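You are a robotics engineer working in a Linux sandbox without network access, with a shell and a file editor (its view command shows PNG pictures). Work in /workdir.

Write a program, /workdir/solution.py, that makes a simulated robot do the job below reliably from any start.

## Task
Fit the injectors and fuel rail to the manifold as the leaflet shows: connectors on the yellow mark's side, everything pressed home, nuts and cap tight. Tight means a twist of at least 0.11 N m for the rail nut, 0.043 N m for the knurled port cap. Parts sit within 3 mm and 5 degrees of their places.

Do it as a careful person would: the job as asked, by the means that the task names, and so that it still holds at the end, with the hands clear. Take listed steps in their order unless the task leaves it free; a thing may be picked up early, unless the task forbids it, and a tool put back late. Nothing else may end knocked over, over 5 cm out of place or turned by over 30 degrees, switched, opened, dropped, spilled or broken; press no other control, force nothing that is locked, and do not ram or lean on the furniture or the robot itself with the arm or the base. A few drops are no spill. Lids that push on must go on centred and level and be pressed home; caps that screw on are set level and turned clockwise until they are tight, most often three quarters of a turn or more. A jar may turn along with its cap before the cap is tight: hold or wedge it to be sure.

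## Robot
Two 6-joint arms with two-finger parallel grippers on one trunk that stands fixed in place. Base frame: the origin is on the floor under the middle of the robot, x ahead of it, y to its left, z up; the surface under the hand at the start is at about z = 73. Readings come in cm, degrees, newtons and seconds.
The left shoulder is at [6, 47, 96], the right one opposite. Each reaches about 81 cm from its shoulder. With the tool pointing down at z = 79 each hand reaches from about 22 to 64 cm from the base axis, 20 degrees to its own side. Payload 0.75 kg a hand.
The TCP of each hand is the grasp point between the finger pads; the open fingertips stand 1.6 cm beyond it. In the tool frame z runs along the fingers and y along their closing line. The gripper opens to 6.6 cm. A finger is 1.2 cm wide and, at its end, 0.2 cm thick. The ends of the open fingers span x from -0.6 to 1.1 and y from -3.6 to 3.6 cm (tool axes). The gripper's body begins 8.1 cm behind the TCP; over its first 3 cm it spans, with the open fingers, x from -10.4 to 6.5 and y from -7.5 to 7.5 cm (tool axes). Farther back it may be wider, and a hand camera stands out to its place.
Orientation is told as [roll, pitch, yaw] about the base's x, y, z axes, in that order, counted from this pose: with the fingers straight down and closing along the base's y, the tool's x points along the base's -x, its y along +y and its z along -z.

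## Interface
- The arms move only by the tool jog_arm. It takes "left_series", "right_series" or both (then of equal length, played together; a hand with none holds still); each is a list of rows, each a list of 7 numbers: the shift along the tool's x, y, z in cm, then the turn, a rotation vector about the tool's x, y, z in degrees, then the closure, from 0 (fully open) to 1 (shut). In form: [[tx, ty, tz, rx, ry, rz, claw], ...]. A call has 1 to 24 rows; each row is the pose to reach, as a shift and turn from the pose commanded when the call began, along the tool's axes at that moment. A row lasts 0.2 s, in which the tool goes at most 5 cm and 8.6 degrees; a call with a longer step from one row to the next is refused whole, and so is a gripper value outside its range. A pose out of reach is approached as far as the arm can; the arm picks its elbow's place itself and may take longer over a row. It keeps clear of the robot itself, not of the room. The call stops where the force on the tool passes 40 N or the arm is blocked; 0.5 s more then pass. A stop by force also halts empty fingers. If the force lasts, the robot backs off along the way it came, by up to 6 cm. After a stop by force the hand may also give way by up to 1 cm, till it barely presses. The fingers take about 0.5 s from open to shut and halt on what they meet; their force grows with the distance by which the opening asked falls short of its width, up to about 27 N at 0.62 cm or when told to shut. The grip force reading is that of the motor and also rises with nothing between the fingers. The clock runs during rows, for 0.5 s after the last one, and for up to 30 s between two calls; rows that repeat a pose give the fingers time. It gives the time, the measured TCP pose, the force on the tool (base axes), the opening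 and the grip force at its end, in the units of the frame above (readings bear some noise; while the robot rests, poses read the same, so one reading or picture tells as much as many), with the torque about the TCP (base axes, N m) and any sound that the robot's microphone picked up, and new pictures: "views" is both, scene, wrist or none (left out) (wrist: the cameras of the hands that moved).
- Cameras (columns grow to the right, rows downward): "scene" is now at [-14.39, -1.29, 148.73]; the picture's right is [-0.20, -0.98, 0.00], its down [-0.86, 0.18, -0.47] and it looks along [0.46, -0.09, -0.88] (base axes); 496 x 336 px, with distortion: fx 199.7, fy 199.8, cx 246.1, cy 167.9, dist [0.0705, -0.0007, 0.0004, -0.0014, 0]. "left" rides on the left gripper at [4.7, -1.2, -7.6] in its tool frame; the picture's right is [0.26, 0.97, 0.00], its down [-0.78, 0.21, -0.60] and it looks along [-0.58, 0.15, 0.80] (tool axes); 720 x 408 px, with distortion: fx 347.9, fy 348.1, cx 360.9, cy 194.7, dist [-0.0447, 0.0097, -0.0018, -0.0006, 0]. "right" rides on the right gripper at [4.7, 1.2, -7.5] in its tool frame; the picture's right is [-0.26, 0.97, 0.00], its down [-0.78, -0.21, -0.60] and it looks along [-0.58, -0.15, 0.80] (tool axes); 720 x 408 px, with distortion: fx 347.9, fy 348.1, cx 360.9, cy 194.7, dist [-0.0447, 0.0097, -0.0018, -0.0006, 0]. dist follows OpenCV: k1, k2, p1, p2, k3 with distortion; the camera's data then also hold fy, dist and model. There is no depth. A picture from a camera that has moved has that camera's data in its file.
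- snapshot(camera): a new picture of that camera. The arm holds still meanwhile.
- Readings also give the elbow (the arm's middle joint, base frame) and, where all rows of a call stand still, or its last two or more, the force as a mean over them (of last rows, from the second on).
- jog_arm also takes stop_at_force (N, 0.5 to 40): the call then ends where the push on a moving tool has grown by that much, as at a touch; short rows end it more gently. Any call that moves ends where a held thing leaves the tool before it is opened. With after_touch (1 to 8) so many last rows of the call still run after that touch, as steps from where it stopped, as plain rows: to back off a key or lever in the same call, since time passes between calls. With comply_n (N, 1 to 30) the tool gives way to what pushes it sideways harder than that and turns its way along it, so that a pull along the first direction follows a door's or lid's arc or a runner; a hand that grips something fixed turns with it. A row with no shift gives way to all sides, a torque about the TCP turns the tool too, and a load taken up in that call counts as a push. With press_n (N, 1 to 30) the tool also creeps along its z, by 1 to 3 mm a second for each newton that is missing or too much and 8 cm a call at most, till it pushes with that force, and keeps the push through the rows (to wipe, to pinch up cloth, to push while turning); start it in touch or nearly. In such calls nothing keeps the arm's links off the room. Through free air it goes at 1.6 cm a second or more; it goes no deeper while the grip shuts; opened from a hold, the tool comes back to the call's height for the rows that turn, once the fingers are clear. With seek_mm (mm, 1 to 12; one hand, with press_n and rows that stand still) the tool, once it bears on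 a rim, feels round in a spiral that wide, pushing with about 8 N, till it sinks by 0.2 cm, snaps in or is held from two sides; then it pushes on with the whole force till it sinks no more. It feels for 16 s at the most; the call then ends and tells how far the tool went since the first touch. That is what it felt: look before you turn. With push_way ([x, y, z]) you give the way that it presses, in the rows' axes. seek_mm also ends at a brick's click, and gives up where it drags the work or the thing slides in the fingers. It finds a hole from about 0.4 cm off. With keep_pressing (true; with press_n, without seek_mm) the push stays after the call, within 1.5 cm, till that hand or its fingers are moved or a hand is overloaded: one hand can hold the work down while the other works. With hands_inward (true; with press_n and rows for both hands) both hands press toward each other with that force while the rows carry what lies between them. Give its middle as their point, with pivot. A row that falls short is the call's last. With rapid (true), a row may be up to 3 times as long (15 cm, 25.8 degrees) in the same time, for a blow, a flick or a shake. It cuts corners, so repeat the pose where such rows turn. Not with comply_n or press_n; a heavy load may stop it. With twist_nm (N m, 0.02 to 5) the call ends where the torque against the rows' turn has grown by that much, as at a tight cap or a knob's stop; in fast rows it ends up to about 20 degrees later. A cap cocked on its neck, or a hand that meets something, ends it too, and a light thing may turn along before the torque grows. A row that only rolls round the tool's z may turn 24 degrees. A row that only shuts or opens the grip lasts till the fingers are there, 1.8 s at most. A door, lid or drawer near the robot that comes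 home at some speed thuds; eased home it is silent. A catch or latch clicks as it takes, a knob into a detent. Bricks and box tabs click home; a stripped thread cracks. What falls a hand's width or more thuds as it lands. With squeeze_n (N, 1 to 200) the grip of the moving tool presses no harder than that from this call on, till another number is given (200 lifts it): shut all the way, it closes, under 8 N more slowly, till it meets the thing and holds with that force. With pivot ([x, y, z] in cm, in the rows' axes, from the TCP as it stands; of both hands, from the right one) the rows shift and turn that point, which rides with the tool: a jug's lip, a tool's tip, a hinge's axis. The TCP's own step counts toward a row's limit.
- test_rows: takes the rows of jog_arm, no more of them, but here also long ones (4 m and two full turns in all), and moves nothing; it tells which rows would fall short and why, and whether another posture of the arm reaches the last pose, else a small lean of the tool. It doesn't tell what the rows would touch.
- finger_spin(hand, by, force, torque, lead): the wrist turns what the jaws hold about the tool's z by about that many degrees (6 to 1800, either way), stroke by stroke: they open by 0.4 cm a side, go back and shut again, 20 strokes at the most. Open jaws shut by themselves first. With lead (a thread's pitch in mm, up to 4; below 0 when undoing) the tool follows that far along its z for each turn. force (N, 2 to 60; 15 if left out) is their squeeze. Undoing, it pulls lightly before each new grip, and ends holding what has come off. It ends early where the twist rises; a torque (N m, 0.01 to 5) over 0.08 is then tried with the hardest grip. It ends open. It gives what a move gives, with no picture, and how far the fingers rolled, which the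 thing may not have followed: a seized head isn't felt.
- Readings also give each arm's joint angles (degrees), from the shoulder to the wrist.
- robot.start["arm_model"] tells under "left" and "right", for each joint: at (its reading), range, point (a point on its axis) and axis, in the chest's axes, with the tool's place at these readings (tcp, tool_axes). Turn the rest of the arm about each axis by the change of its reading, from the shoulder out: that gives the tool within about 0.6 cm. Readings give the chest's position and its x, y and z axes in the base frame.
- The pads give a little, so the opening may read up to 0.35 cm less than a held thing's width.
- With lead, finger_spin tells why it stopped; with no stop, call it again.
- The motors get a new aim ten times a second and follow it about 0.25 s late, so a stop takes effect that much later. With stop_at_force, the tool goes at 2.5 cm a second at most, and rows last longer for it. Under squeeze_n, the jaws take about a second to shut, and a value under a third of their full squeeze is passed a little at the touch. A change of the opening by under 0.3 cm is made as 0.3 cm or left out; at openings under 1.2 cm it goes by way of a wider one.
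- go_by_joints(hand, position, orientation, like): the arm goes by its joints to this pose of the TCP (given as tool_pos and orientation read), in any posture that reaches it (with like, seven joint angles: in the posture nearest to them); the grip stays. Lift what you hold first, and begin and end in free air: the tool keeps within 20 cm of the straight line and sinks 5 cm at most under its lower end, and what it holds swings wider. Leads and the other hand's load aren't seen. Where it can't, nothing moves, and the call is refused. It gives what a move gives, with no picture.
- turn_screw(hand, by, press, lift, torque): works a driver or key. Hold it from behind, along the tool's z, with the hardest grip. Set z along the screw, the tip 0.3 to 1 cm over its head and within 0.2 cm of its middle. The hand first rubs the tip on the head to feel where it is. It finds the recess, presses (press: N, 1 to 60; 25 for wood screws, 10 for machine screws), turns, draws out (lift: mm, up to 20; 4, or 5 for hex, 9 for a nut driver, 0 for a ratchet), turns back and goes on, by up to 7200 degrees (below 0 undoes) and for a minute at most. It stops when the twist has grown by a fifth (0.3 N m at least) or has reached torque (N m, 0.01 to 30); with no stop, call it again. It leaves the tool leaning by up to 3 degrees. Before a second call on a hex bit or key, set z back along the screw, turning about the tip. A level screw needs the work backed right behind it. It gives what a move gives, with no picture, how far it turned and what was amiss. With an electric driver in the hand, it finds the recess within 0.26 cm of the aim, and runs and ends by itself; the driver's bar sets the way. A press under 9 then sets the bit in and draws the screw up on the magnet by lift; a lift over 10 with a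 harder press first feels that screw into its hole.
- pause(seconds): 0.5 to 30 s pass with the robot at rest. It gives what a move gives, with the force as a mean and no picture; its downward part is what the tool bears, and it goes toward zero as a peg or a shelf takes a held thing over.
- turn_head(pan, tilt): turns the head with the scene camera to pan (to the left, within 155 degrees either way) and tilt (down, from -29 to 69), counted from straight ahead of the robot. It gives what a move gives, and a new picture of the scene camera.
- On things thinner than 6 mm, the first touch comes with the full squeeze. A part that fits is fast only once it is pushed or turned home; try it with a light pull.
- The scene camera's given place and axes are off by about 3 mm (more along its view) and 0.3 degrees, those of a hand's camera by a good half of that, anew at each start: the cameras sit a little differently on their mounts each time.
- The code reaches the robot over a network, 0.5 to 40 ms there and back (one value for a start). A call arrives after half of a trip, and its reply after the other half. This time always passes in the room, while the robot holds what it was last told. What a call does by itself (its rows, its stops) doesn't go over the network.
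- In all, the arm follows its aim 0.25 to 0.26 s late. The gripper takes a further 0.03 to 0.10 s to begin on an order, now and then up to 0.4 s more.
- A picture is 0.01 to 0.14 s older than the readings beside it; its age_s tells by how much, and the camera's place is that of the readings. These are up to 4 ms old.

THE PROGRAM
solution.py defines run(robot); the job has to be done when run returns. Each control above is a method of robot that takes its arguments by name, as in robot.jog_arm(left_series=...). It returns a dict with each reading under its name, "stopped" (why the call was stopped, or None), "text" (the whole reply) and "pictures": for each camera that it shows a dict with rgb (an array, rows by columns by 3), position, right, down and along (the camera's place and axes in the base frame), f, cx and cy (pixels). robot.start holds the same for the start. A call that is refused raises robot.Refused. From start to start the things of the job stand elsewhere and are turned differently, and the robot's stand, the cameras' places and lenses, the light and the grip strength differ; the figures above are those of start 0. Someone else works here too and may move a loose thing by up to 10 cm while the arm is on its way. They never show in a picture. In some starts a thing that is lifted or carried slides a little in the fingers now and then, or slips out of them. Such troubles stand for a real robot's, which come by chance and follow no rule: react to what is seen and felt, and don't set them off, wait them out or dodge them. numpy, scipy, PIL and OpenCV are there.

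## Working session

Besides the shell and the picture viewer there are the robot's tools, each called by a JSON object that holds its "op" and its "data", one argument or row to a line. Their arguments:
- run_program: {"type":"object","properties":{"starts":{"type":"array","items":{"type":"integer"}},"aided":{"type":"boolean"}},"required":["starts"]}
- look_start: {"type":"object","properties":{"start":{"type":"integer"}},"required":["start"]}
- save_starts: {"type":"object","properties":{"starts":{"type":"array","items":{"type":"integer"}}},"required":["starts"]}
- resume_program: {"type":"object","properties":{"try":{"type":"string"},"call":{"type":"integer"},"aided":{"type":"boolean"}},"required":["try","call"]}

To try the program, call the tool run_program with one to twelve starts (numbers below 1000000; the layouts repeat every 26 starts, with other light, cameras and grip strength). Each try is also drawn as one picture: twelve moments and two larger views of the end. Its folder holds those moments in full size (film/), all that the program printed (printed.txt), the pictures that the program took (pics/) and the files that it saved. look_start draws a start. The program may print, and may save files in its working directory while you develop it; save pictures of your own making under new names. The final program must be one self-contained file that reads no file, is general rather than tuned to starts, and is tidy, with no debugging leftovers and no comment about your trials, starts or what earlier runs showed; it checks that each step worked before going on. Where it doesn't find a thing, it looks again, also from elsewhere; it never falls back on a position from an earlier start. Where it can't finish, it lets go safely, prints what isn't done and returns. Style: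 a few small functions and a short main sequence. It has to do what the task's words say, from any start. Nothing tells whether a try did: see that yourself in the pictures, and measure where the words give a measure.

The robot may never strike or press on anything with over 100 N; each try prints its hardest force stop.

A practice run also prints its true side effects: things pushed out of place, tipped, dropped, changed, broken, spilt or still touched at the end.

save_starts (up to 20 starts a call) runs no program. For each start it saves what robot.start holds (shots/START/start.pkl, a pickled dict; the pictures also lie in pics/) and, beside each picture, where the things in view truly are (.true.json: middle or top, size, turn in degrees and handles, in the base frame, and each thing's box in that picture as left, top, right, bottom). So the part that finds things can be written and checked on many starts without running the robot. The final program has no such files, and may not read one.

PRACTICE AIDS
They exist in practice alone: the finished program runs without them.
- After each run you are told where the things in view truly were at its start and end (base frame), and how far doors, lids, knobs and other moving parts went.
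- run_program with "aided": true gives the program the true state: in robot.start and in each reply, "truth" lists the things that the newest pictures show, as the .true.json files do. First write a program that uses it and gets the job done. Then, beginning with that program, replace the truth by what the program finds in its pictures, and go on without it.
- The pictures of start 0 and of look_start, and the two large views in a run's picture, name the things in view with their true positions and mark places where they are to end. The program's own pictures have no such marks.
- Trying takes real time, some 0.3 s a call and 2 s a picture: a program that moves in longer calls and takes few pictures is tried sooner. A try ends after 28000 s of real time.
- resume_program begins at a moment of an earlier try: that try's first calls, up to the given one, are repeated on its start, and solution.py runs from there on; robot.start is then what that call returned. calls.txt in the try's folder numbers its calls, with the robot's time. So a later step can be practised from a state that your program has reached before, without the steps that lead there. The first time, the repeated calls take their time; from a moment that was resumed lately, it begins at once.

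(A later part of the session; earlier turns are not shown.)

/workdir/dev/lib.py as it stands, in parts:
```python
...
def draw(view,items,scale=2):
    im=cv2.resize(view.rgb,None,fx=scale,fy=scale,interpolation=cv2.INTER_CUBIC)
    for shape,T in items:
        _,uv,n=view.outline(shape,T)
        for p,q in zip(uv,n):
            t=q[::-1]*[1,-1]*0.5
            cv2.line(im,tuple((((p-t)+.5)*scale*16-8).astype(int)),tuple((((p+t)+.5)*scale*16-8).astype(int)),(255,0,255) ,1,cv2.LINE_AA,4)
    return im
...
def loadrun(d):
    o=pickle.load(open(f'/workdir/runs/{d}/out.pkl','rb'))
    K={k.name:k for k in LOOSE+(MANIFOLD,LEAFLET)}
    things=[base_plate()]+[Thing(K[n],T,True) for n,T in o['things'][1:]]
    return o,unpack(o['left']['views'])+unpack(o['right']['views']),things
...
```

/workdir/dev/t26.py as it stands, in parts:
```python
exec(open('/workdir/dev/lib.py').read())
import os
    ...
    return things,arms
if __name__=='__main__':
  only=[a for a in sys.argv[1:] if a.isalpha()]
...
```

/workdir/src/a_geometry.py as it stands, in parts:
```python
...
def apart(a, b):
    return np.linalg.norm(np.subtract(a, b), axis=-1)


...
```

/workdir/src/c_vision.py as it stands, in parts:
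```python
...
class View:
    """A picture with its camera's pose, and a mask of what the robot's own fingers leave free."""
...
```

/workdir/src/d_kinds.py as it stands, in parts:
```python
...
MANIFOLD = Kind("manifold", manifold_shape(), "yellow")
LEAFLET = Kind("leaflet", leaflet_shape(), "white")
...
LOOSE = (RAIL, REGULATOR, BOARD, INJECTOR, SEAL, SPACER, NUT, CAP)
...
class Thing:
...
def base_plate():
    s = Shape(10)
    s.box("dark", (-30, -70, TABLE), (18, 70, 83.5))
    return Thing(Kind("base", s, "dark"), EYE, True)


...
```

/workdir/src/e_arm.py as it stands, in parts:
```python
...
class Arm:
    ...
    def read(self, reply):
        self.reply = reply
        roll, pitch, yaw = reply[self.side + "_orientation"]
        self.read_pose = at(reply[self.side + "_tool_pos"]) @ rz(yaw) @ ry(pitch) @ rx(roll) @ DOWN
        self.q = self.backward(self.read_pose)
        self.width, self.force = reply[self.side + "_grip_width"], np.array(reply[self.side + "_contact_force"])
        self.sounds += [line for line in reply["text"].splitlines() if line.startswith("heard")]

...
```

{"op": "run_program", "data": {
  "starts": [1,4,5,8,12,17,22,26],
  "aided": true
}}

```text
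start 1: the program ran to its end; ended at 969 s after 582 calls; force stops 0; side effects: none; picture: runs/029_start1/film.png
truly, at the start (base frame, cm): orange injector seal middle [37.0, 18.9, 73.5], turned -4.0 degrees; orange injector seal middle [62.6, 33.9, 73.5], turned 52.0 degrees; orange injector seal middle [43.2, 47.0, 73.5], turned 120.0 degrees; rail spacer middle [50.8, -35.3, 74.2], turned -143.0 degrees; rail spacer middle [31.6, -24.3, 74.2], turned 178.0 degrees; red fuel rail middle [35.0, -1.1, 75.3], turned 92.0 degrees; tested injector middle [39.2, 35.0, 73.9], turned -4.0 degrees; tested injector middle [62.7, 8.9, 73.9], turned 54.0 degrees; tested injector middle [68.9, 29.7, 73.9], turned -175.0 degrees; tested injector middle [62.7, 20.3, 73.9], turned 89.0 degrees; rail nut middle [45.5, -24.8, 73.5], turned 132.0 degrees; rail nut middle [47.7, -30.7, 73.5], turned 147.0 degrees; pressure regulator middle [45.2, 45.5, 75.1], turned 127.0 degrees; knurled port cap middle [45.9, -18.5, 73.8], turned 14.0 degrees; drilled board middle [53.0, 32.5, 74.2], turned -90.0 degrees
truly, at the end (base frame, cm): orange injector seal middle [46.5, 12.0, 77.4], turned -29.0 degrees; rail spacer middle [50.8, -35.3, 74.2], turned -143.0 degrees; rail spacer middle [31.6, -24.3, 74.2], turned 178.0 degrees; red fuel rail middle [35.0, -1.1, 75.3], turned 92.0 degrees; tested injector middle [45.5, -4.0, 79.6], turned -90.0 degrees; tested injector middle [44.0, 44.7, 73.9], turned -28.0 degrees; tested injector middle [45.8, 32.7, 73.9], turned -30.0 degrees; tested injector middle [45.5, 4.0, 79.6], turned -89.0 degrees; rail nut middle [45.5, -24.8, 73.5], turned 132.0 degrees; pressure regulator middle [49.2, 37.6, 75.0], turned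 -67.0 degrees; knurled port cap middle [45.9, -18.5, 73.8], turned 14.0 degrees
Trouble: the injector is no longer where it was
Trouble: the injector is no longer where it was
Trouble: the injector is no longer where it was
Trouble: the injector is no longer where it was
Trouble: the injector is no longer where it was
Trouble: the injector is no longer where it was
Trouble: the injector is no longer where it was
Trouble: the injector is no longer where it was
Not fitted: injector, injector, spacer, spacer, rail, nut, nut, regulator, cap

start 4: the program ran to its end; ended at 1566 s after 900 calls; force stops 0; side effects: none; picture: runs/029_start4/film.png
truly, at the start (base frame, cm): orange injector seal middle [28.3, 37.3, 73.5], turned -31.0 degrees; orange injector seal middle [56.1, 33.5, 73.5], turned -63.0 degrees; orange injector seal middle [36.9, 37.3, 73.5], turned 31.0 degrees; rail spacer middle [23.8, -17.1, 74.2], turned -42.0 degrees; rail spacer middle [28.4, -35.4, 74.2], turned 46.0 degrees; red fuel rail middle [30.4, 5.1, 75.3], turned 75.0 degrees; tested injector middle [40.3, 43.8, 73.9], turned -76.0 degrees; tested injector middle [55.0, 42.9, 73.9], turned 160.0 degrees; tested injector middle [36.4, 27.4, 73.9], turned -145.0 degrees; tested injector middle [47.6, 9.9, 74.7], turned 88.0 degrees; rail nut middle [41.2, -41.3, 73.5], turned -67.0 degrees; rail nut middle [28.4, -27.8, 73.5], turned -111.0 degrees; pressure regulator middle [43.4, 16.9, 75.1], turned 113.0 degrees; knurled port cap middle [34.6, -36.7, 73.8], turned -164.0 degrees; drilled board middle [48.8, 26.5, 74.2], turned -89.0 degrees; leaflet middle [72.8, -17.7, 86.3], turned -85.0 degrees
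truly, at the end (base frame, cm): orange injector seal middle [41.5, -1.0, 77.4], turned -34.0 degrees; orange injector seal middle [41.5, -17.0, 77.3], turned -10.0 degrees; orange injector seal middle [41.5, 6.9, 77.4], turned 168.0 degrees; orange injector seal middle [41.5, -9.1, 77.3], turned -135.0 degrees; rail spacer middle [23.8, -17.1, 74.2], turned -42.0 degrees; rail spacer middle [28.4, -35.4, 74.2], turned 46.0 degrees; red fuel rail middle [30.4, 5.1, 75.3], turned 75.0 degrees; tested injector middle [40.5, 7.0, 79.6], turned -90.0 degrees; tested injector middle [40.5, -1.0, 79.6], turned -91.0 degrees; tested injector middle [43.1, -1.1, 78.3], turned -27.0 degrees; tested injector middle [47.6, 9.9, 74.7], turned 88.0 degrees; rail nut middle [41.2, -41.3, 73.5], turned -67.0 degrees; rail nut middle [28.4, -27.8, 73.5], turned -111.0 degrees; pressure regulator middle [43.4, 16.9, 75.1], turned 113.0 degrees; knurled port cap middle [34.6, -36.7, 73.8], turned -164.0 degrees
Trouble: the cap is no longer where it was
Trouble: the fingers missed the injector
Trouble: the injector does not go into its seat
Trouble: there is no way to get hold of the injector
Trouble: there is no way to get hold of the injector
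Trouble: there is no way to get hold of the injector
Trouble: there is no way to get hold of the injector
Trouble: there is no way to get hold of the injector
Trouble: there is no way to get hold of the injector
Trouble: there is no way to get hold of the injector
Trouble: there is no way to get hold of the injector
Trouble: there is no way to get hold of the injector
Not fitted: injector, injector, spacer, spacer, rail, nut, nut, regulator, cap

start 5: the program ran to its end; ended at 2088 s after 1119 calls; force stops 1, the hardest at 40 N; side effects: w seal on the floor; w seal on the floor; picture: runs/029_start5/film.png
truly, at the start (base frame, cm): orange injector seal middle [42.4, 23.6, 73.5], turned 44.0 degrees; orange injector seal middle [71.9, 30.9, 73.5], turned 177.0 degrees; orange injector seal middle [54.3, 40.6, 73.5], turned 4.0 degrees; orange injector seal middle [51.3, 34.4, 73.5], turned 105.0 degrees; rail spacer middle [53.7, -25.3, 74.2], turned 88.0 degrees; rail spacer middle [72.1, -22.0, 74.2], turned 13.0 degrees; red fuel rail middle [43.2, -17.9, 75.3], turned -97.0 degrees; tested injector middle [46.3, 16.7, 73.9], turned -165.0 degrees; tested injector middle [45.8, 30.7, 73.9], turned 163.0 degrees; tested injector middle [56.6, 28.7, 73.9], turned -129.0 degrees; tested injector middle [44.3, 40.1, 73.9], turned -48.0 degrees; rail nut middle [62.7, -23.1, 73.5], turned -167.0 degrees; pressure regulator middle [67.9, 18.3, 75.1], turned 0.0 degrees; knurled port cap middle [67.8, -24.2, 73.8], turned -154.0 degrees
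truly, at the end (base frame, cm): orange injector seal middle [56.5, -4.0, 77.3], turned -51.0 degrees; orange injector seal middle [54.5, 73.8, 0.5], turned -158.0 degrees; orange injector seal middle [56.5, 3.9, 77.3], turned 36.0 degrees; rail spacer middle [53.7, -25.3, 74.2], turned 88.0 degrees; rail spacer middle [72.1, -22.0, 74.2], turned 13.0 degrees; red fuel rail middle [43.2, -17.9, 75.3], turned -97.0 degrees; tested injector middle [46.3, 16.7, 73.9], turned -165.0 degrees; tested injector middle [45.8, 30.7, 73.9], turned 163.0 degrees; tested injector middle [56.6, 28.7, 73.9], turned -129.0 degrees; tested injector middle [44.3, 40.1, 73.9], turned -48.0 degrees; rail nut middle [50.3, -42.3, 73.5], turned -105.0 degrees; rail nut middle [62.7, -23.1, 73.5], turned -167.0 degrees; pressure regulator middle [72.4, 25.3, 75.1], turned -36.0 degrees; knurled port cap middle [67.8, -24.2, 73.8], turned -154.0 degrees
Trouble: the regulator slipped from the fingers
Trouble: the seal has slid too far in the fingers
Trouble: the fingers missed the seal
Trouble: the fingers missed the seal
Trouble: no loose seal was found
Trouble: the seal is no longer where it was
Trouble: the seal is no longer where it was
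Trouble: no loose seal was found
Trouble: the seal is no longer where it was
Trouble: there is no way to get hold of the seal
Not fitted: seal, seal, injector, injector, injector, injector, spacer, spacer, rail, nut, nut, regulator, cap

start 8: the program ran to its end; ended at 918 s after 536 calls; force stops 0; side effects: none; picture: runs/029_start8/film.png
truly, at the start (base frame, cm): orange injector seal middle [34.2, 14.3, 73.5], turned 27.0 degrees; orange injector seal middle [45.6, 23.0, 73.5], turned 158.0 degrees; orange injector seal middle [58.7, 10.6, 73.5], turned 68.0 degrees; rail spacer middle [32.8, -37.1, 74.2], turned 31.0 degrees; rail spacer middle [31.1, -49.4, 74.2], turned -16.0 degrees; red fuel rail middle [27.1, -8.7, 75.3], turned 78.0 degrees; tested injector middle [63.6, -6.8, 73.9], turned -26.0 degrees; tested injector middle [39.0, -1.2, 73.9], turned 91.0 degrees; tested injector middle [58.3, -17.3, 73.9], turned -18.0 degrees; tested injector middle [55.7, -2.2, 73.9], turned 146.0 degrees; rail nut middle [27.6, -35.3, 73.5], turned 8.0 degrees; pressure regulator middle [53.2, 15.4, 75.1], turned 71.0 degrees; knurled port cap middle [38.0, -56.2, 73.8], turned 83.0 degrees; drilled board middle [48.0, 7.5, 74.2], turned -90.0 degrees
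truly, at the end (base frame, cm): orange injector seal middle [41.5, -37.1, 77.3], turned -57.0 degrees; orange injector seal middle [41.5, -21.0, 77.3], turned -23.0 degrees; rail spacer middle [32.8, -37.1, 74.2], turned 31.0 degrees; rail spacer middle [31.1, -49.4, 74.2], turned -16.0 degrees; red fuel rail middle [27.1, -8.7, 75.3], turned 78.0 degrees; tested injector middle [63.6, -6.8, 73.9], turned -26.0 degrees; tested injector middle [40.5, -13.0, 79.6], turned -89.0 degrees; tested injector middle [40.5, -21.0, 79.6], turned -89.0 degrees; tested injector middle [40.5, -29.0, 79.6], turned -90.0 degrees; pressure regulator middle [53.2, 15.4, 75.1], turned 71.0 degrees; knurled port cap middle [38.0, -56.2, 73.8], turned 83.0 degrees
Trouble: there is no way to get hold of the injector
Trouble: there is no way to get hold of the injector
Trouble: there is no way to get hold of the injector
Trouble: there is no way to get hold of the injector
Trouble: there is no way to get hold of the injector
Trouble: there is no way to get hold of the injector
Trouble: there is no way to get hold of the injector
Not fitted: injector, spacer, spacer, rail, nut, nut, regulator, cap

start 12: the program ran to its end; ended at 2993 s after 1752 calls; force stops 0; side effects: none; picture: runs/029_start12/film.png
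truly, at the start (base frame, cm): orange injector seal middle [26.8, -2.9, 73.5], turned 178.0 degrees; orange injector seal middle [31.5, 16.6, 73.5], turned -177.0 degrees; orange injector seal middle [66.0, 21.4, 73.5], turned -75.0 degrees; orange injector seal middle [35.9, 17.0, 73.5], turned -18.0 degrees; rail spacer middle [32.7, -58.4, 74.2], turned 179.0 degrees; rail spacer middle [38.7, -46.5, 74.2], turned -66.0 degrees; red fuel rail middle [29.6, -33.6, 75.3], turned -101.0 degrees; tested injector middle [26.2, 4.2, 73.9], turned 3.0 degrees; tested injector middle [42.5, 6.1, 73.9], turned -171.0 degrees; tested injector middle [32.1, -7.8, 73.9], turned -31.0 degrees; tested injector middle [53.7, -5.2, 73.9], turned -129.0 degrees; rail nut middle [43.2, -42.9, 73.5], turned -159.0 degrees; rail nut middle [57.9, -25.5, 73.5], turned 84.0 degrees; pressure regulator middle [50.2, 22.9, 75.1], turned -180.0 degrees; knurled port cap middle [49.8, -56.2, 73.8], turned -130.0 degrees; drilled board middle [48.0, 7.5, 74.2], turned -90.0 degrees
truly, at the end (base frame, cm): orange injector seal middle [41.5, -21.0, 77.4], turned 0.0 degrees; orange injector seal middle [41.5, -29.0, 77.4], turned 33.0 degrees; red fuel rail middle [43.6, -24.1, 84.2], turned -90.0 degrees; tested injector middle [40.5, -29.0, 79.6], turned -88.0 degrees; tested injector middle [40.5, -37.0, 79.6], turned -90.0 degrees; tested injector middle [40.5, -13.1, 79.6], turned -87.0 degrees; tested injector middle [40.5, -21.0, 79.6], turned -89.0 degrees; pressure regulator middle [41.5, -39.3, 87.7], turned -75.0 degrees; knurled port cap middle [41.5, -10.7, 86.3], turned 1.0 degrees
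Trouble: the seal does not go into its seat
Trouble: the injector is no longer where it was
Trouble: the injector is no longer where it was
Trouble: the nut slipped from the fingers
Trouble: the nut slipped from the fingers
Trouble: the regulator is no longer where it was
Trouble: the regulator slipped from the fingers
All parts are fitted.

start 17: the program ran to its end; ended at 23 s after 9 calls; force stops 1, the hardest at 40 N; side effects: none; picture: runs/029_start17/film.png
truly, at the start (base frame, cm): orange injector seal middle [53.6, 12.5, 73.5], turned -17.0 degrees; orange injector seal middle [24.9, 50.3, 73.5], turned 141.0 degrees; orange injector seal middle [32.4, 23.7, 73.5], turned 93.0 degrees; orange injector seal middle [37.0, 44.5, 73.5], turned -155.0 degrees; rail spacer middle [55.0, -11.7, 74.2], turned -96.0 degrees; rail spacer middle [40.2, -24.7, 74.2], turned 26.0 degrees; red fuel rail middle [23.5, -3.8, 75.3], turned 87.0 degrees; tested injector middle [57.4, 27.2, 73.9], turned -103.0 degrees; tested injector middle [48.8, 51.8, 73.9], turned 123.0 degrees; tested injector middle [28.5, 33.7, 73.9], turned 62.0 degrees; tested injector middle [32.5, -3.1, 74.2], turned 162.0 degrees; rail nut middle [42.4, -33.7, 73.5], turned -7.0 degrees; rail nut middle [35.1, -37.6, 73.5], turned -28.0 degrees; pressure regulator middle [35.6, 23.1, 75.1], turned 4.0 degrees; knurled port cap middle [39.7, -18.1, 73.8], turned 140.0 degrees; drilled board middle [43.0, 32.5, 74.2], turned -90.0 degrees
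truly, at the end (base frame, cm): orange injector seal middle [53.6, 12.5, 73.5], turned -17.0 degrees; orange injector seal middle [24.9, 50.3, 73.5], turned 141.0 degrees; orange injector seal middle [32.4, 23.7, 73.5], turned 93.0 degrees; orange injector seal middle [37.0, 44.5, 73.5], turned -155.0 degrees; rail spacer middle [55.0, -11.7, 74.2], turned -96.0 degrees; rail spacer middle [40.2, -24.7, 74.2], turned 26.0 degrees; red fuel rail middle [23.5, -3.8, 75.3], turned 87.0 degrees; tested injector middle [57.4, 27.2, 73.9], turned -103.0 degrees; tested injector middle [28.5, 33.7, 73.9], turned 62.0 degrees; tested injector middle [32.5, -3.1, 74.2], turned 162.0 degrees; rail nut middle [42.4, -33.7, 73.5], turned -7.0 degrees; rail nut middle [35.1, -37.6, 73.5], turned -28.0 degrees; pressure regulator middle [35.6, 23.1, 75.1], turned 4.0 degrees; knurled port cap middle [39.7, -18.1, 73.8], turned 140.0 degrees; leaflet middle [71.7, 1.3, 86.3], turned -82.0 degrees; drilled board middle [43.0, 32.5, 74.2], turned -90.0 degrees
Trouble: the left arm was stopped: stopped in row 13 (left hand): the force on the tool passed its limit at 40 N (the readings are from after the stop); the commanded pose is now the measured one
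Not fitted: seal, seal, seal, seal, injector, injector, injector, injector, spacer, spacer, rail, nut, nut, regulator, cap

start 22: the program ran to its end; ended at 1018 s after 612 calls; force stops 0; side effects: none; picture: runs/029_start22/film.png
truly, at the start (base frame, cm): orange injector seal middle [33.5, 18.5, 73.5], turned -29.0 degrees; orange injector seal middle [63.7, 31.0, 73.5], turned 113.0 degrees; orange injector seal middle [36.6, 24.0, 73.5], turned -154.0 degrees; orange injector seal middle [63.0, 18.0, 73.5], turned -165.0 degrees; rail spacer middle [30.9, -27.3, 74.2], turned -131.0 degrees; rail spacer middle [41.6, -30.3, 74.2], turned 55.0 degrees; red fuel rail middle [29.5, -4.1, 75.3], turned -89.0 degrees; tested injector middle [52.2, 30.0, 77.1], turned -119.0 degrees; tested injector middle [58.5, 43.5, 73.9], turned 40.0 degrees; tested injector middle [35.5, 3.3, 73.9], turned -38.0 degrees; tested injector middle [29.1, 34.3, 73.9], turned 111.0 degrees; rail nut middle [52.3, -28.1, 73.5], turned -103.0 degrees; rail nut middle [53.0, -24.3, 73.5], turned -97.0 degrees; pressure regulator middle [43.5, 14.9, 75.1], turned -172.0 degrees; knurled port cap middle [58.6, -18.0, 73.8], turned -172.0 degrees; drilled board middle [49.6, 28.2, 74.2], turned -92.0 degrees
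truly, at the end (base frame, cm): orange injector seal middle [41.5, -17.0, 77.3], turned -123.0 degrees; orange injector seal middle [41.5, 7.0, 77.3], turned 176.0 degrees; rail spacer middle [30.9, -27.3, 74.2], turned -131.0 degrees; rail spacer middle [41.6, -30.3, 74.2], turned 55.0 degrees; red fuel rail middle [29.1, -4.0, 75.3], turned -87.0 degrees; tested injector middle [58.3, 26.9, 73.9], turned -5.0 degrees; tested injector middle [40.5, -1.0, 79.6], turned -91.0 degrees; tested injector middle [42.6, 34.3, 73.9], turned 128.0 degrees; tested injector middle [33.6, 11.8, 73.9], turned -33.0 degrees; pressure regulator middle [43.5, 14.9, 75.1], turned -172.0 degrees
Trouble: there is no way to get hold of the nut
Trouble: there is no way to get hold of the nut
Trouble: there is no way to get hold of the nut
Trouble: there is no way to get hold of the nut
Trouble: there is no way to get hold of the nut
Trouble: there is no way to get hold of the nut
Trouble: the seal does not go into its seat
Trouble: the injector is no longer where it was
Trouble: the injector is no longer where it was
Trouble: the injector is no longer where it was
Trouble: the injector is no longer where it was
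Trouble: the injector is no longer where it was
Trouble: the injector is no longer where it was
Trouble: the injector is no longer where it was
Trouble: the injector is no longer where it was
Trouble: the injector is no longer where it was
Trouble: the injector is no longer where it was
Not fitted: injector, injector, injector, spacer, spacer, rail, nut, nut, regulator, cap

start 26: the program ran to its end; ended at 3163 s after 1852 calls; force stops 1, the hardest at 40 N; side effects: w regulator on the floor; picture: runs/029_start26/film.png
truly, at the start (base frame, cm): orange injector seal middle [60.0, 28.0, 73.5], turned 131.0 degrees; orange injector seal middle [43.3, 33.1, 73.5], turned -151.0 degrees; orange injector seal middle [33.9, 38.0, 73.5], turned 87.0 degrees; orange injector seal middle [36.5, 25.8, 73.5], turned 62.0 degrees; rail spacer middle [39.1, 0.3, 74.2], turned 111.0 degrees; rail spacer middle [54.2, -47.1, 74.2], turned -170.0 degrees; red fuel rail middle [31.6, -6.9, 75.3], turned -91.0 degrees; tested injector middle [55.3, 13.2, 74.1], turned 17.0 degrees; tested injector middle [33.8, 16.5, 73.9], turned 26.0 degrees; tested injector middle [67.5, 31.4, 73.9], turned 122.0 degrees; tested injector middle [62.7, 41.2, 73.9], turned -62.0 degrees; rail nut middle [60.4, -26.1, 73.5], turned -149.0 degrees; pressure regulator middle [48.0, 16.7, 75.0], turned 168.0 degrees; knurled port cap middle [39.8, -15.3, 73.8], turned 169.0 degrees; drilled board middle [53.0, 27.5, 74.2], turned -90.0 degrees; leaflet middle [75.9, -5.9, 86.3], turned -100.0 degrees
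truly, at the end (base frame, cm): red fuel rail middle [48.6, -4.1, 84.2], turned -90.0 degrees; tested injector middle [45.5, -17.0, 79.6], turned -90.0 degrees; tested injector middle [45.5, -1.0, 79.6], turned -90.0 degrees; tested injector middle [45.5, -9.0, 79.6], turned -90.0 degrees; tested injector middle [45.5, 7.0, 79.6], turned -90.0 degrees
Trouble: the seal does not go into its seat
Trouble: the seal is no longer where it was
Trouble: the injector is no longer where it was
Trouble: the injector is no longer where it was
Trouble: the injector is no longer where it was
Trouble: the injector is no longer where it was
Trouble: the injector is no longer where it was
Trouble: no loose regulator was found
Trouble: the left arm fell short of its goal
Trouble: the left arm fell short of its goal
Trouble: the left arm fell short of its goal
Trouble: the left arm fell short of its goal
Trouble: the left arm fell short of its goal
Trouble: the left arm fell short of its goal
Trouble: the left arm fell short of its goal
Not fitted: regulator, cap
```

```bash
cd /workdir && cat > dev/n.sh <<'E'
#!/bin/bash
# n.sh run from to [pattern]
awk -v a=$2 -v b=$3 '{c=substr($1,2)+0; if(c>=a&&c<=b) print}' /workdir/runs/$1/notes.txt | grep -v "] settle\|] manifold" | grep -E "${4:-.}" | cut -c1-210
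E
chmod +x dev/n.sh; cat > dev/show.py <<'E'
exec(open('/workdir/dev/lib.py').read())
def records(d):
    f=open(f'/workdir/runs/{d}/out.pkl','rb')
    while True:
        try: yield pickle.load(f)
        except Exception: return
def toview(k):
    v=View.__new__(View);v.__dict__.update(k);v.rgb=cv2.imdecode(k['rgb'],1)[...,::-1].copy();v.free=cv2.imdecode(k['free'],0);return v
def kept(d,calls=None): return [toview(k) for t,k in records(d) if t=='view' and (calls is None or k['call'] in calls)]
def logs(d): return [k for t,k in records(d) if t=='log']
KINDS={k.name:k for k in LOOSE+(MANIFOLD,LEAFLET,base_plate().kind)}
def things_of(v): return [Thing(KINDS[n],T,f) for n,T,f in v.things]
def load_ck(path):
    st=pickle.load(open(path,'rb'));things=[]
    for d in st['things']:
        t=Thing(KINDS[d['kind']],d['pose']);t.__dict__.update(d,kind=t.kind);things.append(t)
    arms=[]
    for d in st['arms']:
        a=Arm.__new__(Arm);a.__dict__.update(d);a.things=things;a.held=d['held'] and things[d['held']];arms.append(a)
    return things,arms
if __name__=='__main__':
    want=[]
    for a in sys.argv[2:]:
        if a.isdigit(): want.append(int(a))
        elif a[0].isdigit(): x,y=a.split('-');want+=range(int(x),int(y)+1)
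    full='full' in sys.argv
    ims=[]
    for v in kept(sys.argv[1],want):
            cx=400 if v.side=='left' else 320
            im=v.rgb
            if 'model' in sys.argv: im=draw(v,[(t.shape,t.pose) for t in things_of(v)[3:] if apart(t.middle,v.eye)<35],1)
            im=(im if full else cv2.resize(im[20:260,cx-140:cx+140],None,fx=1.15,fy=1.15,interpolation=cv2.INTER_CUBIC)).copy()
            cv2.putText(im,str(v.call),(2,14),0,0.5,(255,255,0),1,cv2.LINE_AA);ims.append(im)
    n=2 if full else 5
    ims+=[0*ims[0]]*(-len(ims)%n if len(ims)>n else 0)
    cv2.imwrite('v/o.jpg',np.vstack([np.hstack(ims[i:i+n]) for i in range(0,len(ims),n)])[...,::-1],[1,88])
E
ls runs/029_start12 | head -50 | tr '\n' ' '; ls runs/029_start12/pics | head -5; du -sh runs/029_start12; dev/n.sh 029_start12 0 2000 "TROUBLE|DONE|plan|!|check seat|pressed|inspect|find|SLID|UNSET"
```

```text
calls.txt ck_1047.pkl ck_106.pkl ck_1071.pkl ck_110.pkl ck_1238.pkl ck_1314.pkl ck_1524.pkl ck_1636.pkl ck_174.pkl ck_229.pkl ck_296.pkl ck_369.pkl ck_412.pkl ck_471.pkl ck_544.pkl ck_579.pkl ck_656.pkl ck_666.pkl ck_728.pkl ck_756.pkl ck_788.pkl ck_850.pkl ck_878.pkl film film.png fits0.jpg fits1.jpg notes.txt out.pkl pics printed.txt solution.py 000_left.json
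000_left.png
000_right.json
000_right.png
000_scene.json
183M	runs/029_start12
[106] find rail missing 0 [0.42]
[106] find regulator missing 0 [0.14 0.11 0.1  0.09]
[106] find board missing 0 [0.64 0.53 0.14 0.14]
[106] find injector missing 0 [0.46 0.44 0.43 0.33]
[106] find seal missing 0 [0.57 0.57 0.56 0.51 0.13]
[106] find spacer missing 0 [0.77 0.75 0.74 0.23 0.2  0.13]
[106] find nut missing 0 [0.37 0.32 0.25 0.23 0.21 0.  ]
[106] find cap missing 0 [0.51 0.25 0.2  0.13]
[110] inspect regulator 0.08 [47.36 -4.55 75.28] 91.4 | true [50.2, 22.9] z [73.0, 77.1] tilt 90 yaw -180 mine-true [ -2.3 -25.6  -0.1]
[114] inspect seal 0.62 [27.65 -2.45 72.95] 0.29 | true [26.8, -2.9] z [73.0, 74.1] tilt 0 yaw 178 mine-true [ 0.9  0.5 -0. ]
[114] plan seal right direct cost 0.0 1.24 pitch 22.5 top True hold 0
[171] UNSETTLED [  0.2    0.12 -11.1  -11.9    0.05]
[174] TROUBLE the seal does not go into its seat
[177] SLID 2 [0.43 0.63 0.67] [0.62 0.96 1.08] [ 0.36 -0.02 -0.05] [  0.26 -21.81  -0.03]
[187] inspect seal 0.64 [36.73 17.52 72.89] 0.29 | true [35.9, 17.0] z [73.0, 74.1] tilt 0 yaw -18 mine-true [ 0.8  0.5 -0.1]
[187] plan seal left direct cost 0.13 2.2 pitch 37.5 top True hold 0
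[207] UNSETTLED [0.18 0.07 0.17 0.12 0.17]
[227] pressed -0.02 tilt 16.03
[229] DONE seal | true [41.5, -13.0] z [76.8, 77.9] tilt 0 yaw 69 mine-true [0.8 0.5 0. ]
[235] inspect seal 0.66 [32.28 17.09 72.88] 0.38 | true [31.5, 16.6] z [73.0, 74.1] tilt 0 yaw -177 mine-true [ 0.8  0.5 -0.1]
[235] plan seal left relay cost 0.02 4.24 pitch 22.5 top False hold 0
[256] inspect seal 0.67 [32.5   1.53 72.9 ] 0.35 | true [31.7, 1.1] z [73.0, 74.1] tilt 0 yaw 141 mine-true [ 0.8  0.4 -0.1]
[256] plan seal right direct cost 0.01 1.24 pitch 22.5 top True hold 0
[294] pressed 0.1 tilt 24.09
[296] DONE seal | true [41.5, -21.0] z [76.8, 77.9] tilt 0 yaw 0 mine-true [0.8 0.5 0. ]
[302] inspect seal 0.62 [66.86 21.88 72.84] 0.6 | true [66.0, 21.4] z [73.0, 74.1] tilt 0 yaw -75 mine-true [ 0.9  0.5 -0.1]
[302] plan seal left relay cost 0.53 4.24 pitch 37.5 top True hold 0
[323] inspect seal 0.63 [26.27 -1.99 72.92] 0.66 | true [25.4, -2.5] z [73.0, 74.1] tilt 0 yaw -148 mine-true [ 0.9  0.5 -0. ]
[323] plan seal right direct cost 0.0 1.24 pitch 22.5 top True hold 0
[345] SLID 1 [0.74 0.76 0.38] [1.01 1.09 0.64] [-0.    0.01  0.17] [-0.01  6.22 -0.2 ]
[367] pressed 0.0 tilt 16.15
[369] DONE seal | true [41.5, -29.0] z [76.8, 77.9] tilt 0 yaw 33 mine-true [0.8 0.5 0. ]
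[373] inspect seal 0.62 [ 29.56 -11.67  72.91] 0.24 | true [28.8, -12.1] z [73.0, 74.1] tilt 0 yaw -88 mine-true [ 0.8  0.4 -0. ]
[373] plan seal right direct cost 0.05 1.24 pitch 22.5 top True hold 0
[410] pressed 0.05 tilt 23.94
[412] DONE seal | true [41.5, -37.0] z [76.8, 77.9] tilt 0 yaw -84 mine-true [0.8 0.5 0. ]
[417] inspect injector 0.38 [ 33.16 -10.97  73.84] 89.81 | true [32.1, -7.8] z [73.0, 74.7] tilt 90 yaw -31 mine-true [ 1.2  0.2 -0. ]
[417] plan injector left direct cost 0.45 1.94 pitch 45.0 top True hold 0
[438] UNSETTLED [0.09 0.1  0.22 0.1  0.19]
[442] plan stroke right 0.11 0.0 8
[454] plan stroke right 0.01 0.0 2
[467]    ! jog_arm heard: snap
[471] DONE injector | true [40.5, -13.1] z [76.1, 83.1] tilt 0 yaw -87 mine-true [0.8 0.6 0. ]
[476] inspect injector 0.32 [53.49 -1.27 73.83] 89.58 | true [53.7, -5.2] z [73.0, 74.7] tilt 90 yaw -129 mine-true [ 1.6  1.  -0. ]
[476] plan injector right relay cost 0.65 4.42 pitch 84.92 top True hold 2
[497] inspect injector 0.38 [ 57.79 -41.18  73.79] 89.76 | true [54.4, -44.1] z [73.0, 74.7] tilt 90 yaw 169 mine-true [ 1.1 -0.1 -0.1]
[497] plan injector right direct cost 0.55 0.99 pitch 45.0 top True hold 0
[524] plan stroke right 0.01 7.5 1
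[540]    ! jog_arm heard: snap
[544] DONE injector | true [40.5, -21.0] z [76.1, 83.1] tilt 0 yaw -89 mine-true [0.8 0.5 0. ]
[548] inspect injector 0.39 [40.69  9.11 73.78] 89.85 | true [42.5, 6.1] z [73.0, 74.7] tilt 90 yaw -171 mine-true [ 0.4 -0.1 -0.1]
[548] plan injector left relay cost 0.03 4.94 pitch 97.5 top False hold 1
[575] inspect injector 0.43 [41.67 16.67 73.82] 90.38 | true [40.7, 12.6] z [73.0, 74.7] tilt 90 yaw 142 mine-true [ 0.3  0.8 -0.1]
[575] plan injector right direct cost 1.51 0.73 pitch 37.5 top True hold 0
[579] TROUBLE the injector is no longer where it was
[584] inspect injector 0.44 [29.2   1.69 73.86] 90.25 | true [26.2, 4.2] z [73.0, 74.7] tilt 90 yaw 3 mine-true [ 1.1  0.8 -0.1]
[584] plan injector left relay cost 0.0 4.26 pitch 90.0 top True hold 1
[605] inspect injector 0.43 [32.34 14.77 73.77] 89.92 | true [32.7, 10.9] z [73.0, 74.7] tilt 90 yaw 163 mine-true [ 0.8  0.4 -0.1]
[605] plan injector right direct cost 0.84 0.73 pitch 37.5 top True hold 0
[630] plan stroke right 0.01 7.5 2
[652]    ! jog_arm heard: snap
[656] DONE injector | true [40.5, -29.0] z [76.1, 83.1] tilt 0 yaw -88 mine-true [0.8 0.5 0. ]
[662] inspect injector 0.38 [41.73 16.66 73.75] 89.53 | true [40.7, 12.6] z [73.0, 74.7] tilt 90 yaw 142 mine-true [ 0.4  0.7 -0.1]
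[662] plan injector right direct cost 1.45 0.44 pitch 37.5 top True hold 0
[666] TROUBLE the injector is no longer where it was
[672] inspect injector 0.41 [41.68 16.69 73.87] 90.62 | true [40.7, 12.6] z [73.0, 74.7] tilt 90 yaw 142 mine-true [ 0.4  0.8 -0.1]
[672] plan injector right direct cost 1.54 0.42 pitch 37.5 top True hold 0
[696] UNSETTLED [0.15 0.09 0.08 0.08 0.14]
[724]    ! jog_arm heard: snap
[728] DONE injector | true [40.5, -37.0] z [76.1, 83.1] tilt 0 yaw -90 mine-true [0.8 0.5 0. ]
[732] inspect spacer 0.54 [ 39.46 -46.01  73.02] 0.78 | true [38.7, -46.5] z [73.0, 75.5] tilt 0 yaw -66 mine-true [0.8 0.5 0. ]
[732] plan spacer right direct cost 0.0 0.13 pitch 22.5 top True hold 0
[748] SLID 1 [0.56 0.54 0.27] [0.45 0.55 0.49] [-0.09  0.03  0.11] [ 0.36  5.33 -0.05]
[756] DONE spacer | true [45.6, -17.0] z [82.0, 84.5] tilt 0 yaw 126 mine-true [ 0.9  0.5 -0.1]
[760] inspect spacer 0.64 [ 33.55 -57.95  73.07] 0.65 | true [32.7, -58.4] z [73.0, 75.5] tilt 0 yaw 179 mine-true [0.8 0.5 0.1]
[760] plan spacer right direct cost 0.0 0.13 pitch 22.5 top True hold 0
[779] SLID 1 [0.69 0.63 0.25] [0.56 0.64 0.46] [-0.08  0.02  0.05] [0.84 4.22 0.04]
[788] DONE spacer | true [45.7, -33.0] z [82.0, 84.5] tilt 0 yaw 31 mine-true [ 0.8  0.5 -0.1]
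[792] inspect rail 0.48 [ 28.08 -33.65  72.94] 0.65 | true [29.6, -33.6] z [73.0, 77.7] tilt 0 yaw -101 mine-true [-0.   0.7 -0. ]
[792] plan rail right direct cost 0.0 0.21 pitch 22.5 top True hold 4
[833] pressed -0.03 tilt 40.0
[848] pressed 0.01 tilt 16.01
[850] DONE rail | true [43.7, -24.1] z [81.8, 86.5] tilt 0 yaw -90 mine-true [ 0.8  0.4 -0. ]
[854] inspect nut 0.29 [ 58.68 -25.02  72.97] 4.48 | true [57.9, -25.5] z [73.0, 74.0] tilt 0 yaw 84 mine-true [ 0.8  0.5 -0. ]
[854] plan nut right direct cost 0.4 0.5 pitch 15.0 top True hold 0
[878] TROUBLE the nut slipped from the fingers
[884] check seat nut True 0.52 0.59 [ 0.03 -0.01  0.48] [-4.13  0.59  8.17] | true [45.7, -17.0] z [85.7, 86.7] tilt 0 yaw -80 mine-true [ 0.8  0.5 -0.1]
[884] plan stroke right 0.01 0.0 8
[1047] DONE nut | true [45.7, -17.0] z [85.0, 86.0] tilt 0 yaw -26 mine-true [0.8 0.5 0.1]
[1052] inspect nut 0.36 [ 44.03 -42.5   72.99] 0.49 | true [43.2, -42.9] z [73.0, 74.0] tilt 0 yaw -159 mine-true [ 0.8  0.4 -0. ]
[1052] plan nut right direct cost 0.16 0.53 pitch 30.0 top True hold 0
[1064] SLID 1 [0.29 0.61 0.16] [0.3  0.64 0.24] [-0.36 -0.02 -0.86] [-0.13 -4.12 -0.05]
[1071]    ! jog_arm stopped in row 9 (right hand): the held thing left the tool; 
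[1071] TROUBLE the nut slipped from the fingers
[1077] check seat nut True 0.45 0.58 [ 0.01 -0.03  0.49] [ 0.22 -0.92  7.7 ] | true [45.7, -33.0] z [85.7, 86.7] tilt 0 yaw -16 mine-true [ 0.8  0.4 -0.1]
[1077] plan stroke right 0.01 0.0 8
[1238] DONE nut | true [45.7, -33.0] z [85.0, 86.0] tilt 0 yaw 52 mine-true [0.8 0.5 0.1]
[1244] inspect regulator 0.08 [48.43 -4.38 74.73] 78.2 | true [50.2, 22.9] z [73.0, 77.1] tilt 90 yaw -180 mine-true [ -2.3 -25.6  -0.1]
[1250] find regulator missing 0 [0.27]
[1254] inspect regulator 0.16 [53.16 25.32 74.54] 79.08 | true [50.2, 22.9] z [73.0, 77.1] tilt 90 yaw -180 mine-true [ 0.6  0.4 -0.1]
[1260] find regulator missing 1 [0.26]
[1307] find regulator missing 0 [0.3  0.18 0.05 0.05]
[1312] inspect regulator 0.2 [49.59 21.43 75.78] 107.58 | true [50.2, 22.9] z [73.0, 77.1] tilt 90 yaw -180 mine-true [ 0.6  0.5 -0. ]
[1312] plan regulator left relay cost 0.0 3.37 pitch 82.5 top False hold 0
[1314] TROUBLE the regulator is no longer where it was
[1318] inspect regulator 0.15 [51.61 26.23 75.81] 106.21 | true [50.2, 22.9] z [73.0, 77.1] tilt 90 yaw -180 mine-true [ 0.6  0.5 -0. ]
[1324] find regulator missing 0 [0.27 0.2  0.07 0.04]
[1328] inspect regulator 0.01 [26.71 27.47 74.46] 78.0 | true [50.2, 22.9] z [73.0, 77.1] tilt 90 yaw -180 mine-true [-26.3   7.7   1.7]
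[1334] find regulator missing 1 [0.08 0.06 0.04]
[1387] find regulator missing 0 [0.5]
[1392] inspect regulator 0.18 [52.6  21.31 74.63] 78.22 | true [50.2, 22.9] z [73.0, 77.1] tilt 90 yaw -180 mine-true [ 0.8  0.5 -0.2]
[1398] find regulator missing 1 [0.28]
[1398] find regulator missing 1 [0.49]
[1447] find regulator missing 0 [0.27 0.15 0.04 0.03]
[1453] inspect regulator 0.2 [49.04 22.26 75.71] 109.99 | true [50.2, 22.9] z [73.0, 77.1] tilt 90 yaw -180 mine-true [ 0.9  0.5 -0.2]
[1453] plan regulator left relay cost 0.0 3.58 pitch 120.0 top False hold 0
[1467] SLID 1 [0.24 0.31 0.2 ] [0.39 0.46 0.36] [0.2  0.06 0.19] [ 0.01 13.13 -0.  ]
[1478] inspect regulator 0.28 [26.83 -6.35 74.54] 78.39 | true [25.5, -9.2] z [71.4, 78.9] tilt 45 yaw 100 mine-true [ 0.8  0.4 -0.2]
[1478] plan regulator right direct cost 0.01 0.6 pitch 45.0 top True hold 0
[1499] UNSETTLED [0.23 0.2  0.11 0.07 0.23]
[1510] SLID 2 [0.39 0.4  0.38] [0.52 0.53 0.69] [-0.26  0.01 -0.46] [ -0.4  -37.81  -1.02]
[1524]    ! jog_arm stopped in row 3 (right hand): the held thing left the tool; 
[1524] TROUBLE the regulator slipped from the fingers
[1530] check seat regulator False -0.05 0.17 [ 0.35  0.06 -0.33] [ 0.04 -2.18  9.73] | true [75.1, -56.3] z [71.5, 78.5] tilt 107 yaw 81 mine-true [-34.4  17.7   9.7]
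[1534] inspect regulator 0.03 [ 41.3  -39.38  74.51] 77.81 | true [75.1, -56.3] z [71.5, 78.5] tilt 107 yaw 81 mine-true [-34.4  17.7   9.7]
[1540] find regulator missing 0 [0.2  0.17]
[1544] inspect regulator 0.06 [20.38  0.07 74.49] 74.32 | true [75.1, -56.3] z [71.5, 78.5] tilt 107 yaw 81 mine-true [-55.4  53.4   0.6]
[1550] find regulator missing 1 [0.09 0.09 0.08]
[1602] find regulator missing 0 [0.54 0.14 0.05]
[1606] inspect regulator 0.21 [ 78.4  -55.48  75.06] 89.6 | true [75.1, -56.3] z [71.5, 78.5] tilt 107 yaw 81 mine-true [0.8 0.4 0.1]
[1606] plan regulator right direct cost 0.56 0.19 pitch 30.0 top True hold 0
[1620] SLID 1 [0.39 0.67 0.62] [0.53 1.1  1.03] [-0.25  0.   -0.4 ] [  1.14 -19.83   0.52]
[1632]    ! jog_arm heard: snap
[1636] DONE regulator | true [41.5, -39.3] z [85.1, 90.3] tilt 0 yaw -75 mine-true [ 0.8  0.5 -0. ]
[1640] inspect cap 0.51 [ 50.65 -55.74  72.95] 1.5 | true [49.8, -56.2] z [73.0, 74.5] tilt 0 yaw -130 mine-true [ 0.8  0.4 -0.1]
[1640] plan cap right direct cost 0.02 0.28 pitch 22.5 top True hold 0
[1653] SLID 1 [0.64 0.7  0.47] [0.92 1.01 0.81] [ 0.   -0.02  0.23] [-0.02  0.82  0.14]
[1664] plan stroke right 0.01 0.0 8
[1751] DONE cap | true [41.5, -10.7] z [85.5, 87.0] tilt 0 yaw 1 mine-true [ 0.8  0.5 -0.1]
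```

```bash
cd /workdir && for d in runs/029*; do echo $d $(tail -1 $d/notes.txt) $(ls $d/pics/*.png | wc -l) pics $(ls -lrt --time-style=+%H:%M $d/ck_*.pkl 2>/dev/null | awk 'NR==1{print $6}') $(ls -l --time-style=+%H:%M $d/notes.txt $d/pics/000_left.png| awk '{print $6}'); done; dev/n.sh 029_start12 114 187;  dev/n.sh 029_start12 854 900
```

```text
runs/029_start1 [582] cpu 113.29 162 pics 06:26 06:53 00:00
runs/029_start12 [1752] cpu 199.35 429 pics 06:27 08:09 00:00
runs/029_start17 [9] cpu 4.64 7 pics 06:19 00:00
runs/029_start22 [612] cpu 136.01 179 pics 06:27 06:56 00:00
runs/029_start26 [1852] cpu 225.46 475 pics 06:27 08:10 00:00
runs/029_start4 [900] cpu 222.25 302 pics 06:27 07:14 00:00
runs/029_start5 [1119] cpu 176.4 463 pics 06:25 07:24 00:00
runs/029_start8 [536] cpu 142.16 150 pics 06:27 06:51 00:00
[114] inspect seal 0.62 [27.65 -2.45 72.95] 0.29 | true [26.8, -2.9] z [73.0, 74.1] tilt 0 yaw 178 mine-true [ 0.9  0.5 -0. ]
[114] plan seal right direct cost 0.0 1.24 pitch 22.5 top True hold 0
[116] hover 0.8 0.74 [-0.04  0.02 -0.03] [-0.12  0.79  0.  ]
[118] hover 0.79 0.76 [-0.01 -0.01 -0.  ] [-0.08  0.66  0.  ]
[122] shut 1.71 3.6 [0.01 0.05 0.1 ] [-0.13 -0.14  0.05]
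[126] in hand 0 [0.71 0.72 0.46] [0.95 0.97 0.72] [ 0.    0.   -0.06] [ 0.04  1.42 -0.  ]
[126]    in hand | true [41.5, -13.1] z [80.2, 81.4] tilt 2 yaw 29 mine-true [ 0.8  0.4 -0.1]
[129] in hand 0 [0.63 0.7  0.31] [0.87 0.92 0.47] [-0.    0.    0.03] [-0.08  1.52  0.01]
[129]    in hand | true [41.5, -13.0] z [78.3, 79.5] tilt 3 yaw 29 mine-true [ 0.8  0.5 -0.2]
[136] in hand 0 [0.67 0.65 0.51] [0.96 0.92 0.84] [-0.07 -0.01  0.01] [ 0.46  4.15 -0.05]
[136]    in hand | true [41.4, -13.0] z [77.0, 78.6] tilt 11 yaw 31 mine-true [ 1.   0.4 -0.2]
[136] lowered [ 0.1  -0.07  0.43] [-5.2 -6.1 13.6]
[138] in hand 0 [0.71 0.69 0.45] [0.98 0.96 0.72] [0.02 0.   0.02] [ 0.4  -0.73  0.01]
[138]    in hand | true [41.5, -13.0] z [77.8, 79.4] tilt 11 yaw 31 mine-true [ 0.9  0.5 -0.2]
[146] in hand 0 [0.7  0.7  0.32] [1.   0.99 0.52] [-0.01  0.01  0.06] [ 0.38  0.27 -0.03]
[146]    in hand | true [41.4, -13.0] z [76.9, 78.6] tilt 15 yaw 31 mine-true [ 0.9  0.5 -0.2]
[146] lowered [-0.01  0.02  0.48] [-2.7 -1.6 13.5]
[148] in hand 0 [0.66 0.63 0.29] [0.92 0.88 0.46] [-0.04  0.    0.08] [-0.11  3.81  0.03]
[148]    in hand | true [41.4, -12.9] z [77.5, 79.2] tilt 15 yaw 31 mine-true [ 0.9  0.4 -0.1]
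[155] in hand 0 [0.7  0.7  0.42] [1.01 1.01 0.69] [-0.06  0.01  0.16] [-0.83  2.92  0.12]
[155]    in hand | true [41.4, -12.9] z [76.8, 78.8] tilt 21 yaw 32 mine-true [1.  0.3 0. ]
[155] lowered [ 0.16 -0.03  0.72] [-2.5 -1.6 15.2]
[157] in hand 0 [0.64 0.68 0.36] [0.92 0.98 0.57] [-0.    0.01  0.02] [ 0.14 -0.1  -0.03]
[157]    in hand | true [41.3, -13.0] z [77.2, 79.1] tilt 21 yaw 32 mine-true [1.  0.4 0.1]
[163] in hand 0 [0.66 0.66 0.42] [0.93 0.95 0.69] [-0.07  0.02  0.1 ] [ 0.42  3.55 -0.18]
[163]    in hand | true [41.2, -12.9] z [76.8, 78.9] tilt 26 yaw 33 mine-true [1.1 0.3 0.1]
[163] lowered [ 0.15 -0.07  0.9 ] [-7.7 -9.4 18.9]
[165] in hand 0 [0.62 0.63 0.4 ] [0.88 0.91 0.63] [-0.06  0.01  0.07] [-0.17  2.43  0.  ]
[165]    in hand | true [41.2, -12.9] z [76.8, 78.9] tilt 26 yaw 33 mine-true [1.1 0.3 0.1]
[171] UNSETTLED [  0.2    0.12 -11.1  -11.9    0.05]
[173] in hand 0 [0.6  0.55 0.38] [0.88 0.78 0.64] [ 0.06 -0.01  0.19] [-0.62 -3.41 -0.03]
[173]    in hand | true [41.1, -12.8] z [76.8, 79.1] tilt 33 yaw 39 mine-true [1.1 0.3 0.1]
[173] lowered [-0.01  0.05  1.15] [-4.7 -5.1 20.6]
[174] TROUBLE the seal does not go into its seat
[174] CHECKPOINT trouble cpu 55
[177] SLID 2 [0.43 0.63 0.67] [0.62 0.96 1.08] [ 0.36 -0.02 -0.05] [  0.26 -21.81  -0.03]
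[177]    in hand | true [28.6, -12.2] z [75.0, 77.5] tilt 37 yaw -83 mine-true [ 0.8  0.4 -0.1]
[187] inspect seal 0.64 [36.73 17.52 72.89] 0.29 | true [35.9, 17.0] z [73.0, 74.1] tilt 0 yaw -18 mine-true [ 0.8  0.5 -0.1]
[187] plan seal left direct cost 0.13 2.2 pitch 37.5 top True hold 0
[854] inspect nut 0.29 [ 58.68 -25.02  72.97] 4.48 | true [57.9, -25.5] z [73.0, 74.0] tilt 0 yaw 84 mine-true [ 0.8  0.5 -0. ]
[854] plan nut right direct cost 0.4 0.5 pitch 15.0 top True hold 0
[857] hover 0.69 0.49 [-0.01  0.01  0.29] [-0.71 -0.53 -0.05]
[859] hover 0.68 0.43 [ 0.01  0.01 -0.02] [-1.34  0.38 -0.01]
[863] shut 1.48 31.3 [ 0.09  0.14 -0.03] [-0.14  0.22 -0.4 ]
[868] in hand 0 [0.64 0.62 0.28] [0.75 0.71 0.41] [-0.09  0.03 -0.08] [-0.2  -1.33  0.04]
[868]    in hand | true [45.6, -17.3] z [89.2, 90.3] tilt 2 yaw -40 mine-true [0.9 0.4 0.2]
[872] in hand 0 [0.65 0.64 0.24] [0.76 0.76 0.35] [-0.   -0.   -0.03] [-0.07 -0.21  0.  ]
[872]    in hand | true [45.6, -17.0] z [87.2, 88.2] tilt 1 yaw -40 mine-true [0.8 0.4 0.2]
[877] set down [0.05 0.04 0.86] [-13.2 -11.2   0.2]
[878] TROUBLE the nut slipped from the fingers
[878] CHECKPOINT trouble cpu 137
[884] check seat nut True 0.52 0.59 [ 0.03 -0.01  0.48] [-4.13  0.59  8.17] | true [45.7, -17.0] z [85.7, 86.7] tilt 0 yaw -80 mine-true [ 0.8  0.5 -0.1]
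[884] plan stroke right 0.01 0.0 8
[892] stroke 0.44 (0 w1.48 M-0.01 d0.00) (-120 w1.33 M0.05 d0.08) 
[900] stroke 0.4 (0 w1.33 M0.00 d0.00) (-120 w1.33 M0.02 d0.01) 
```

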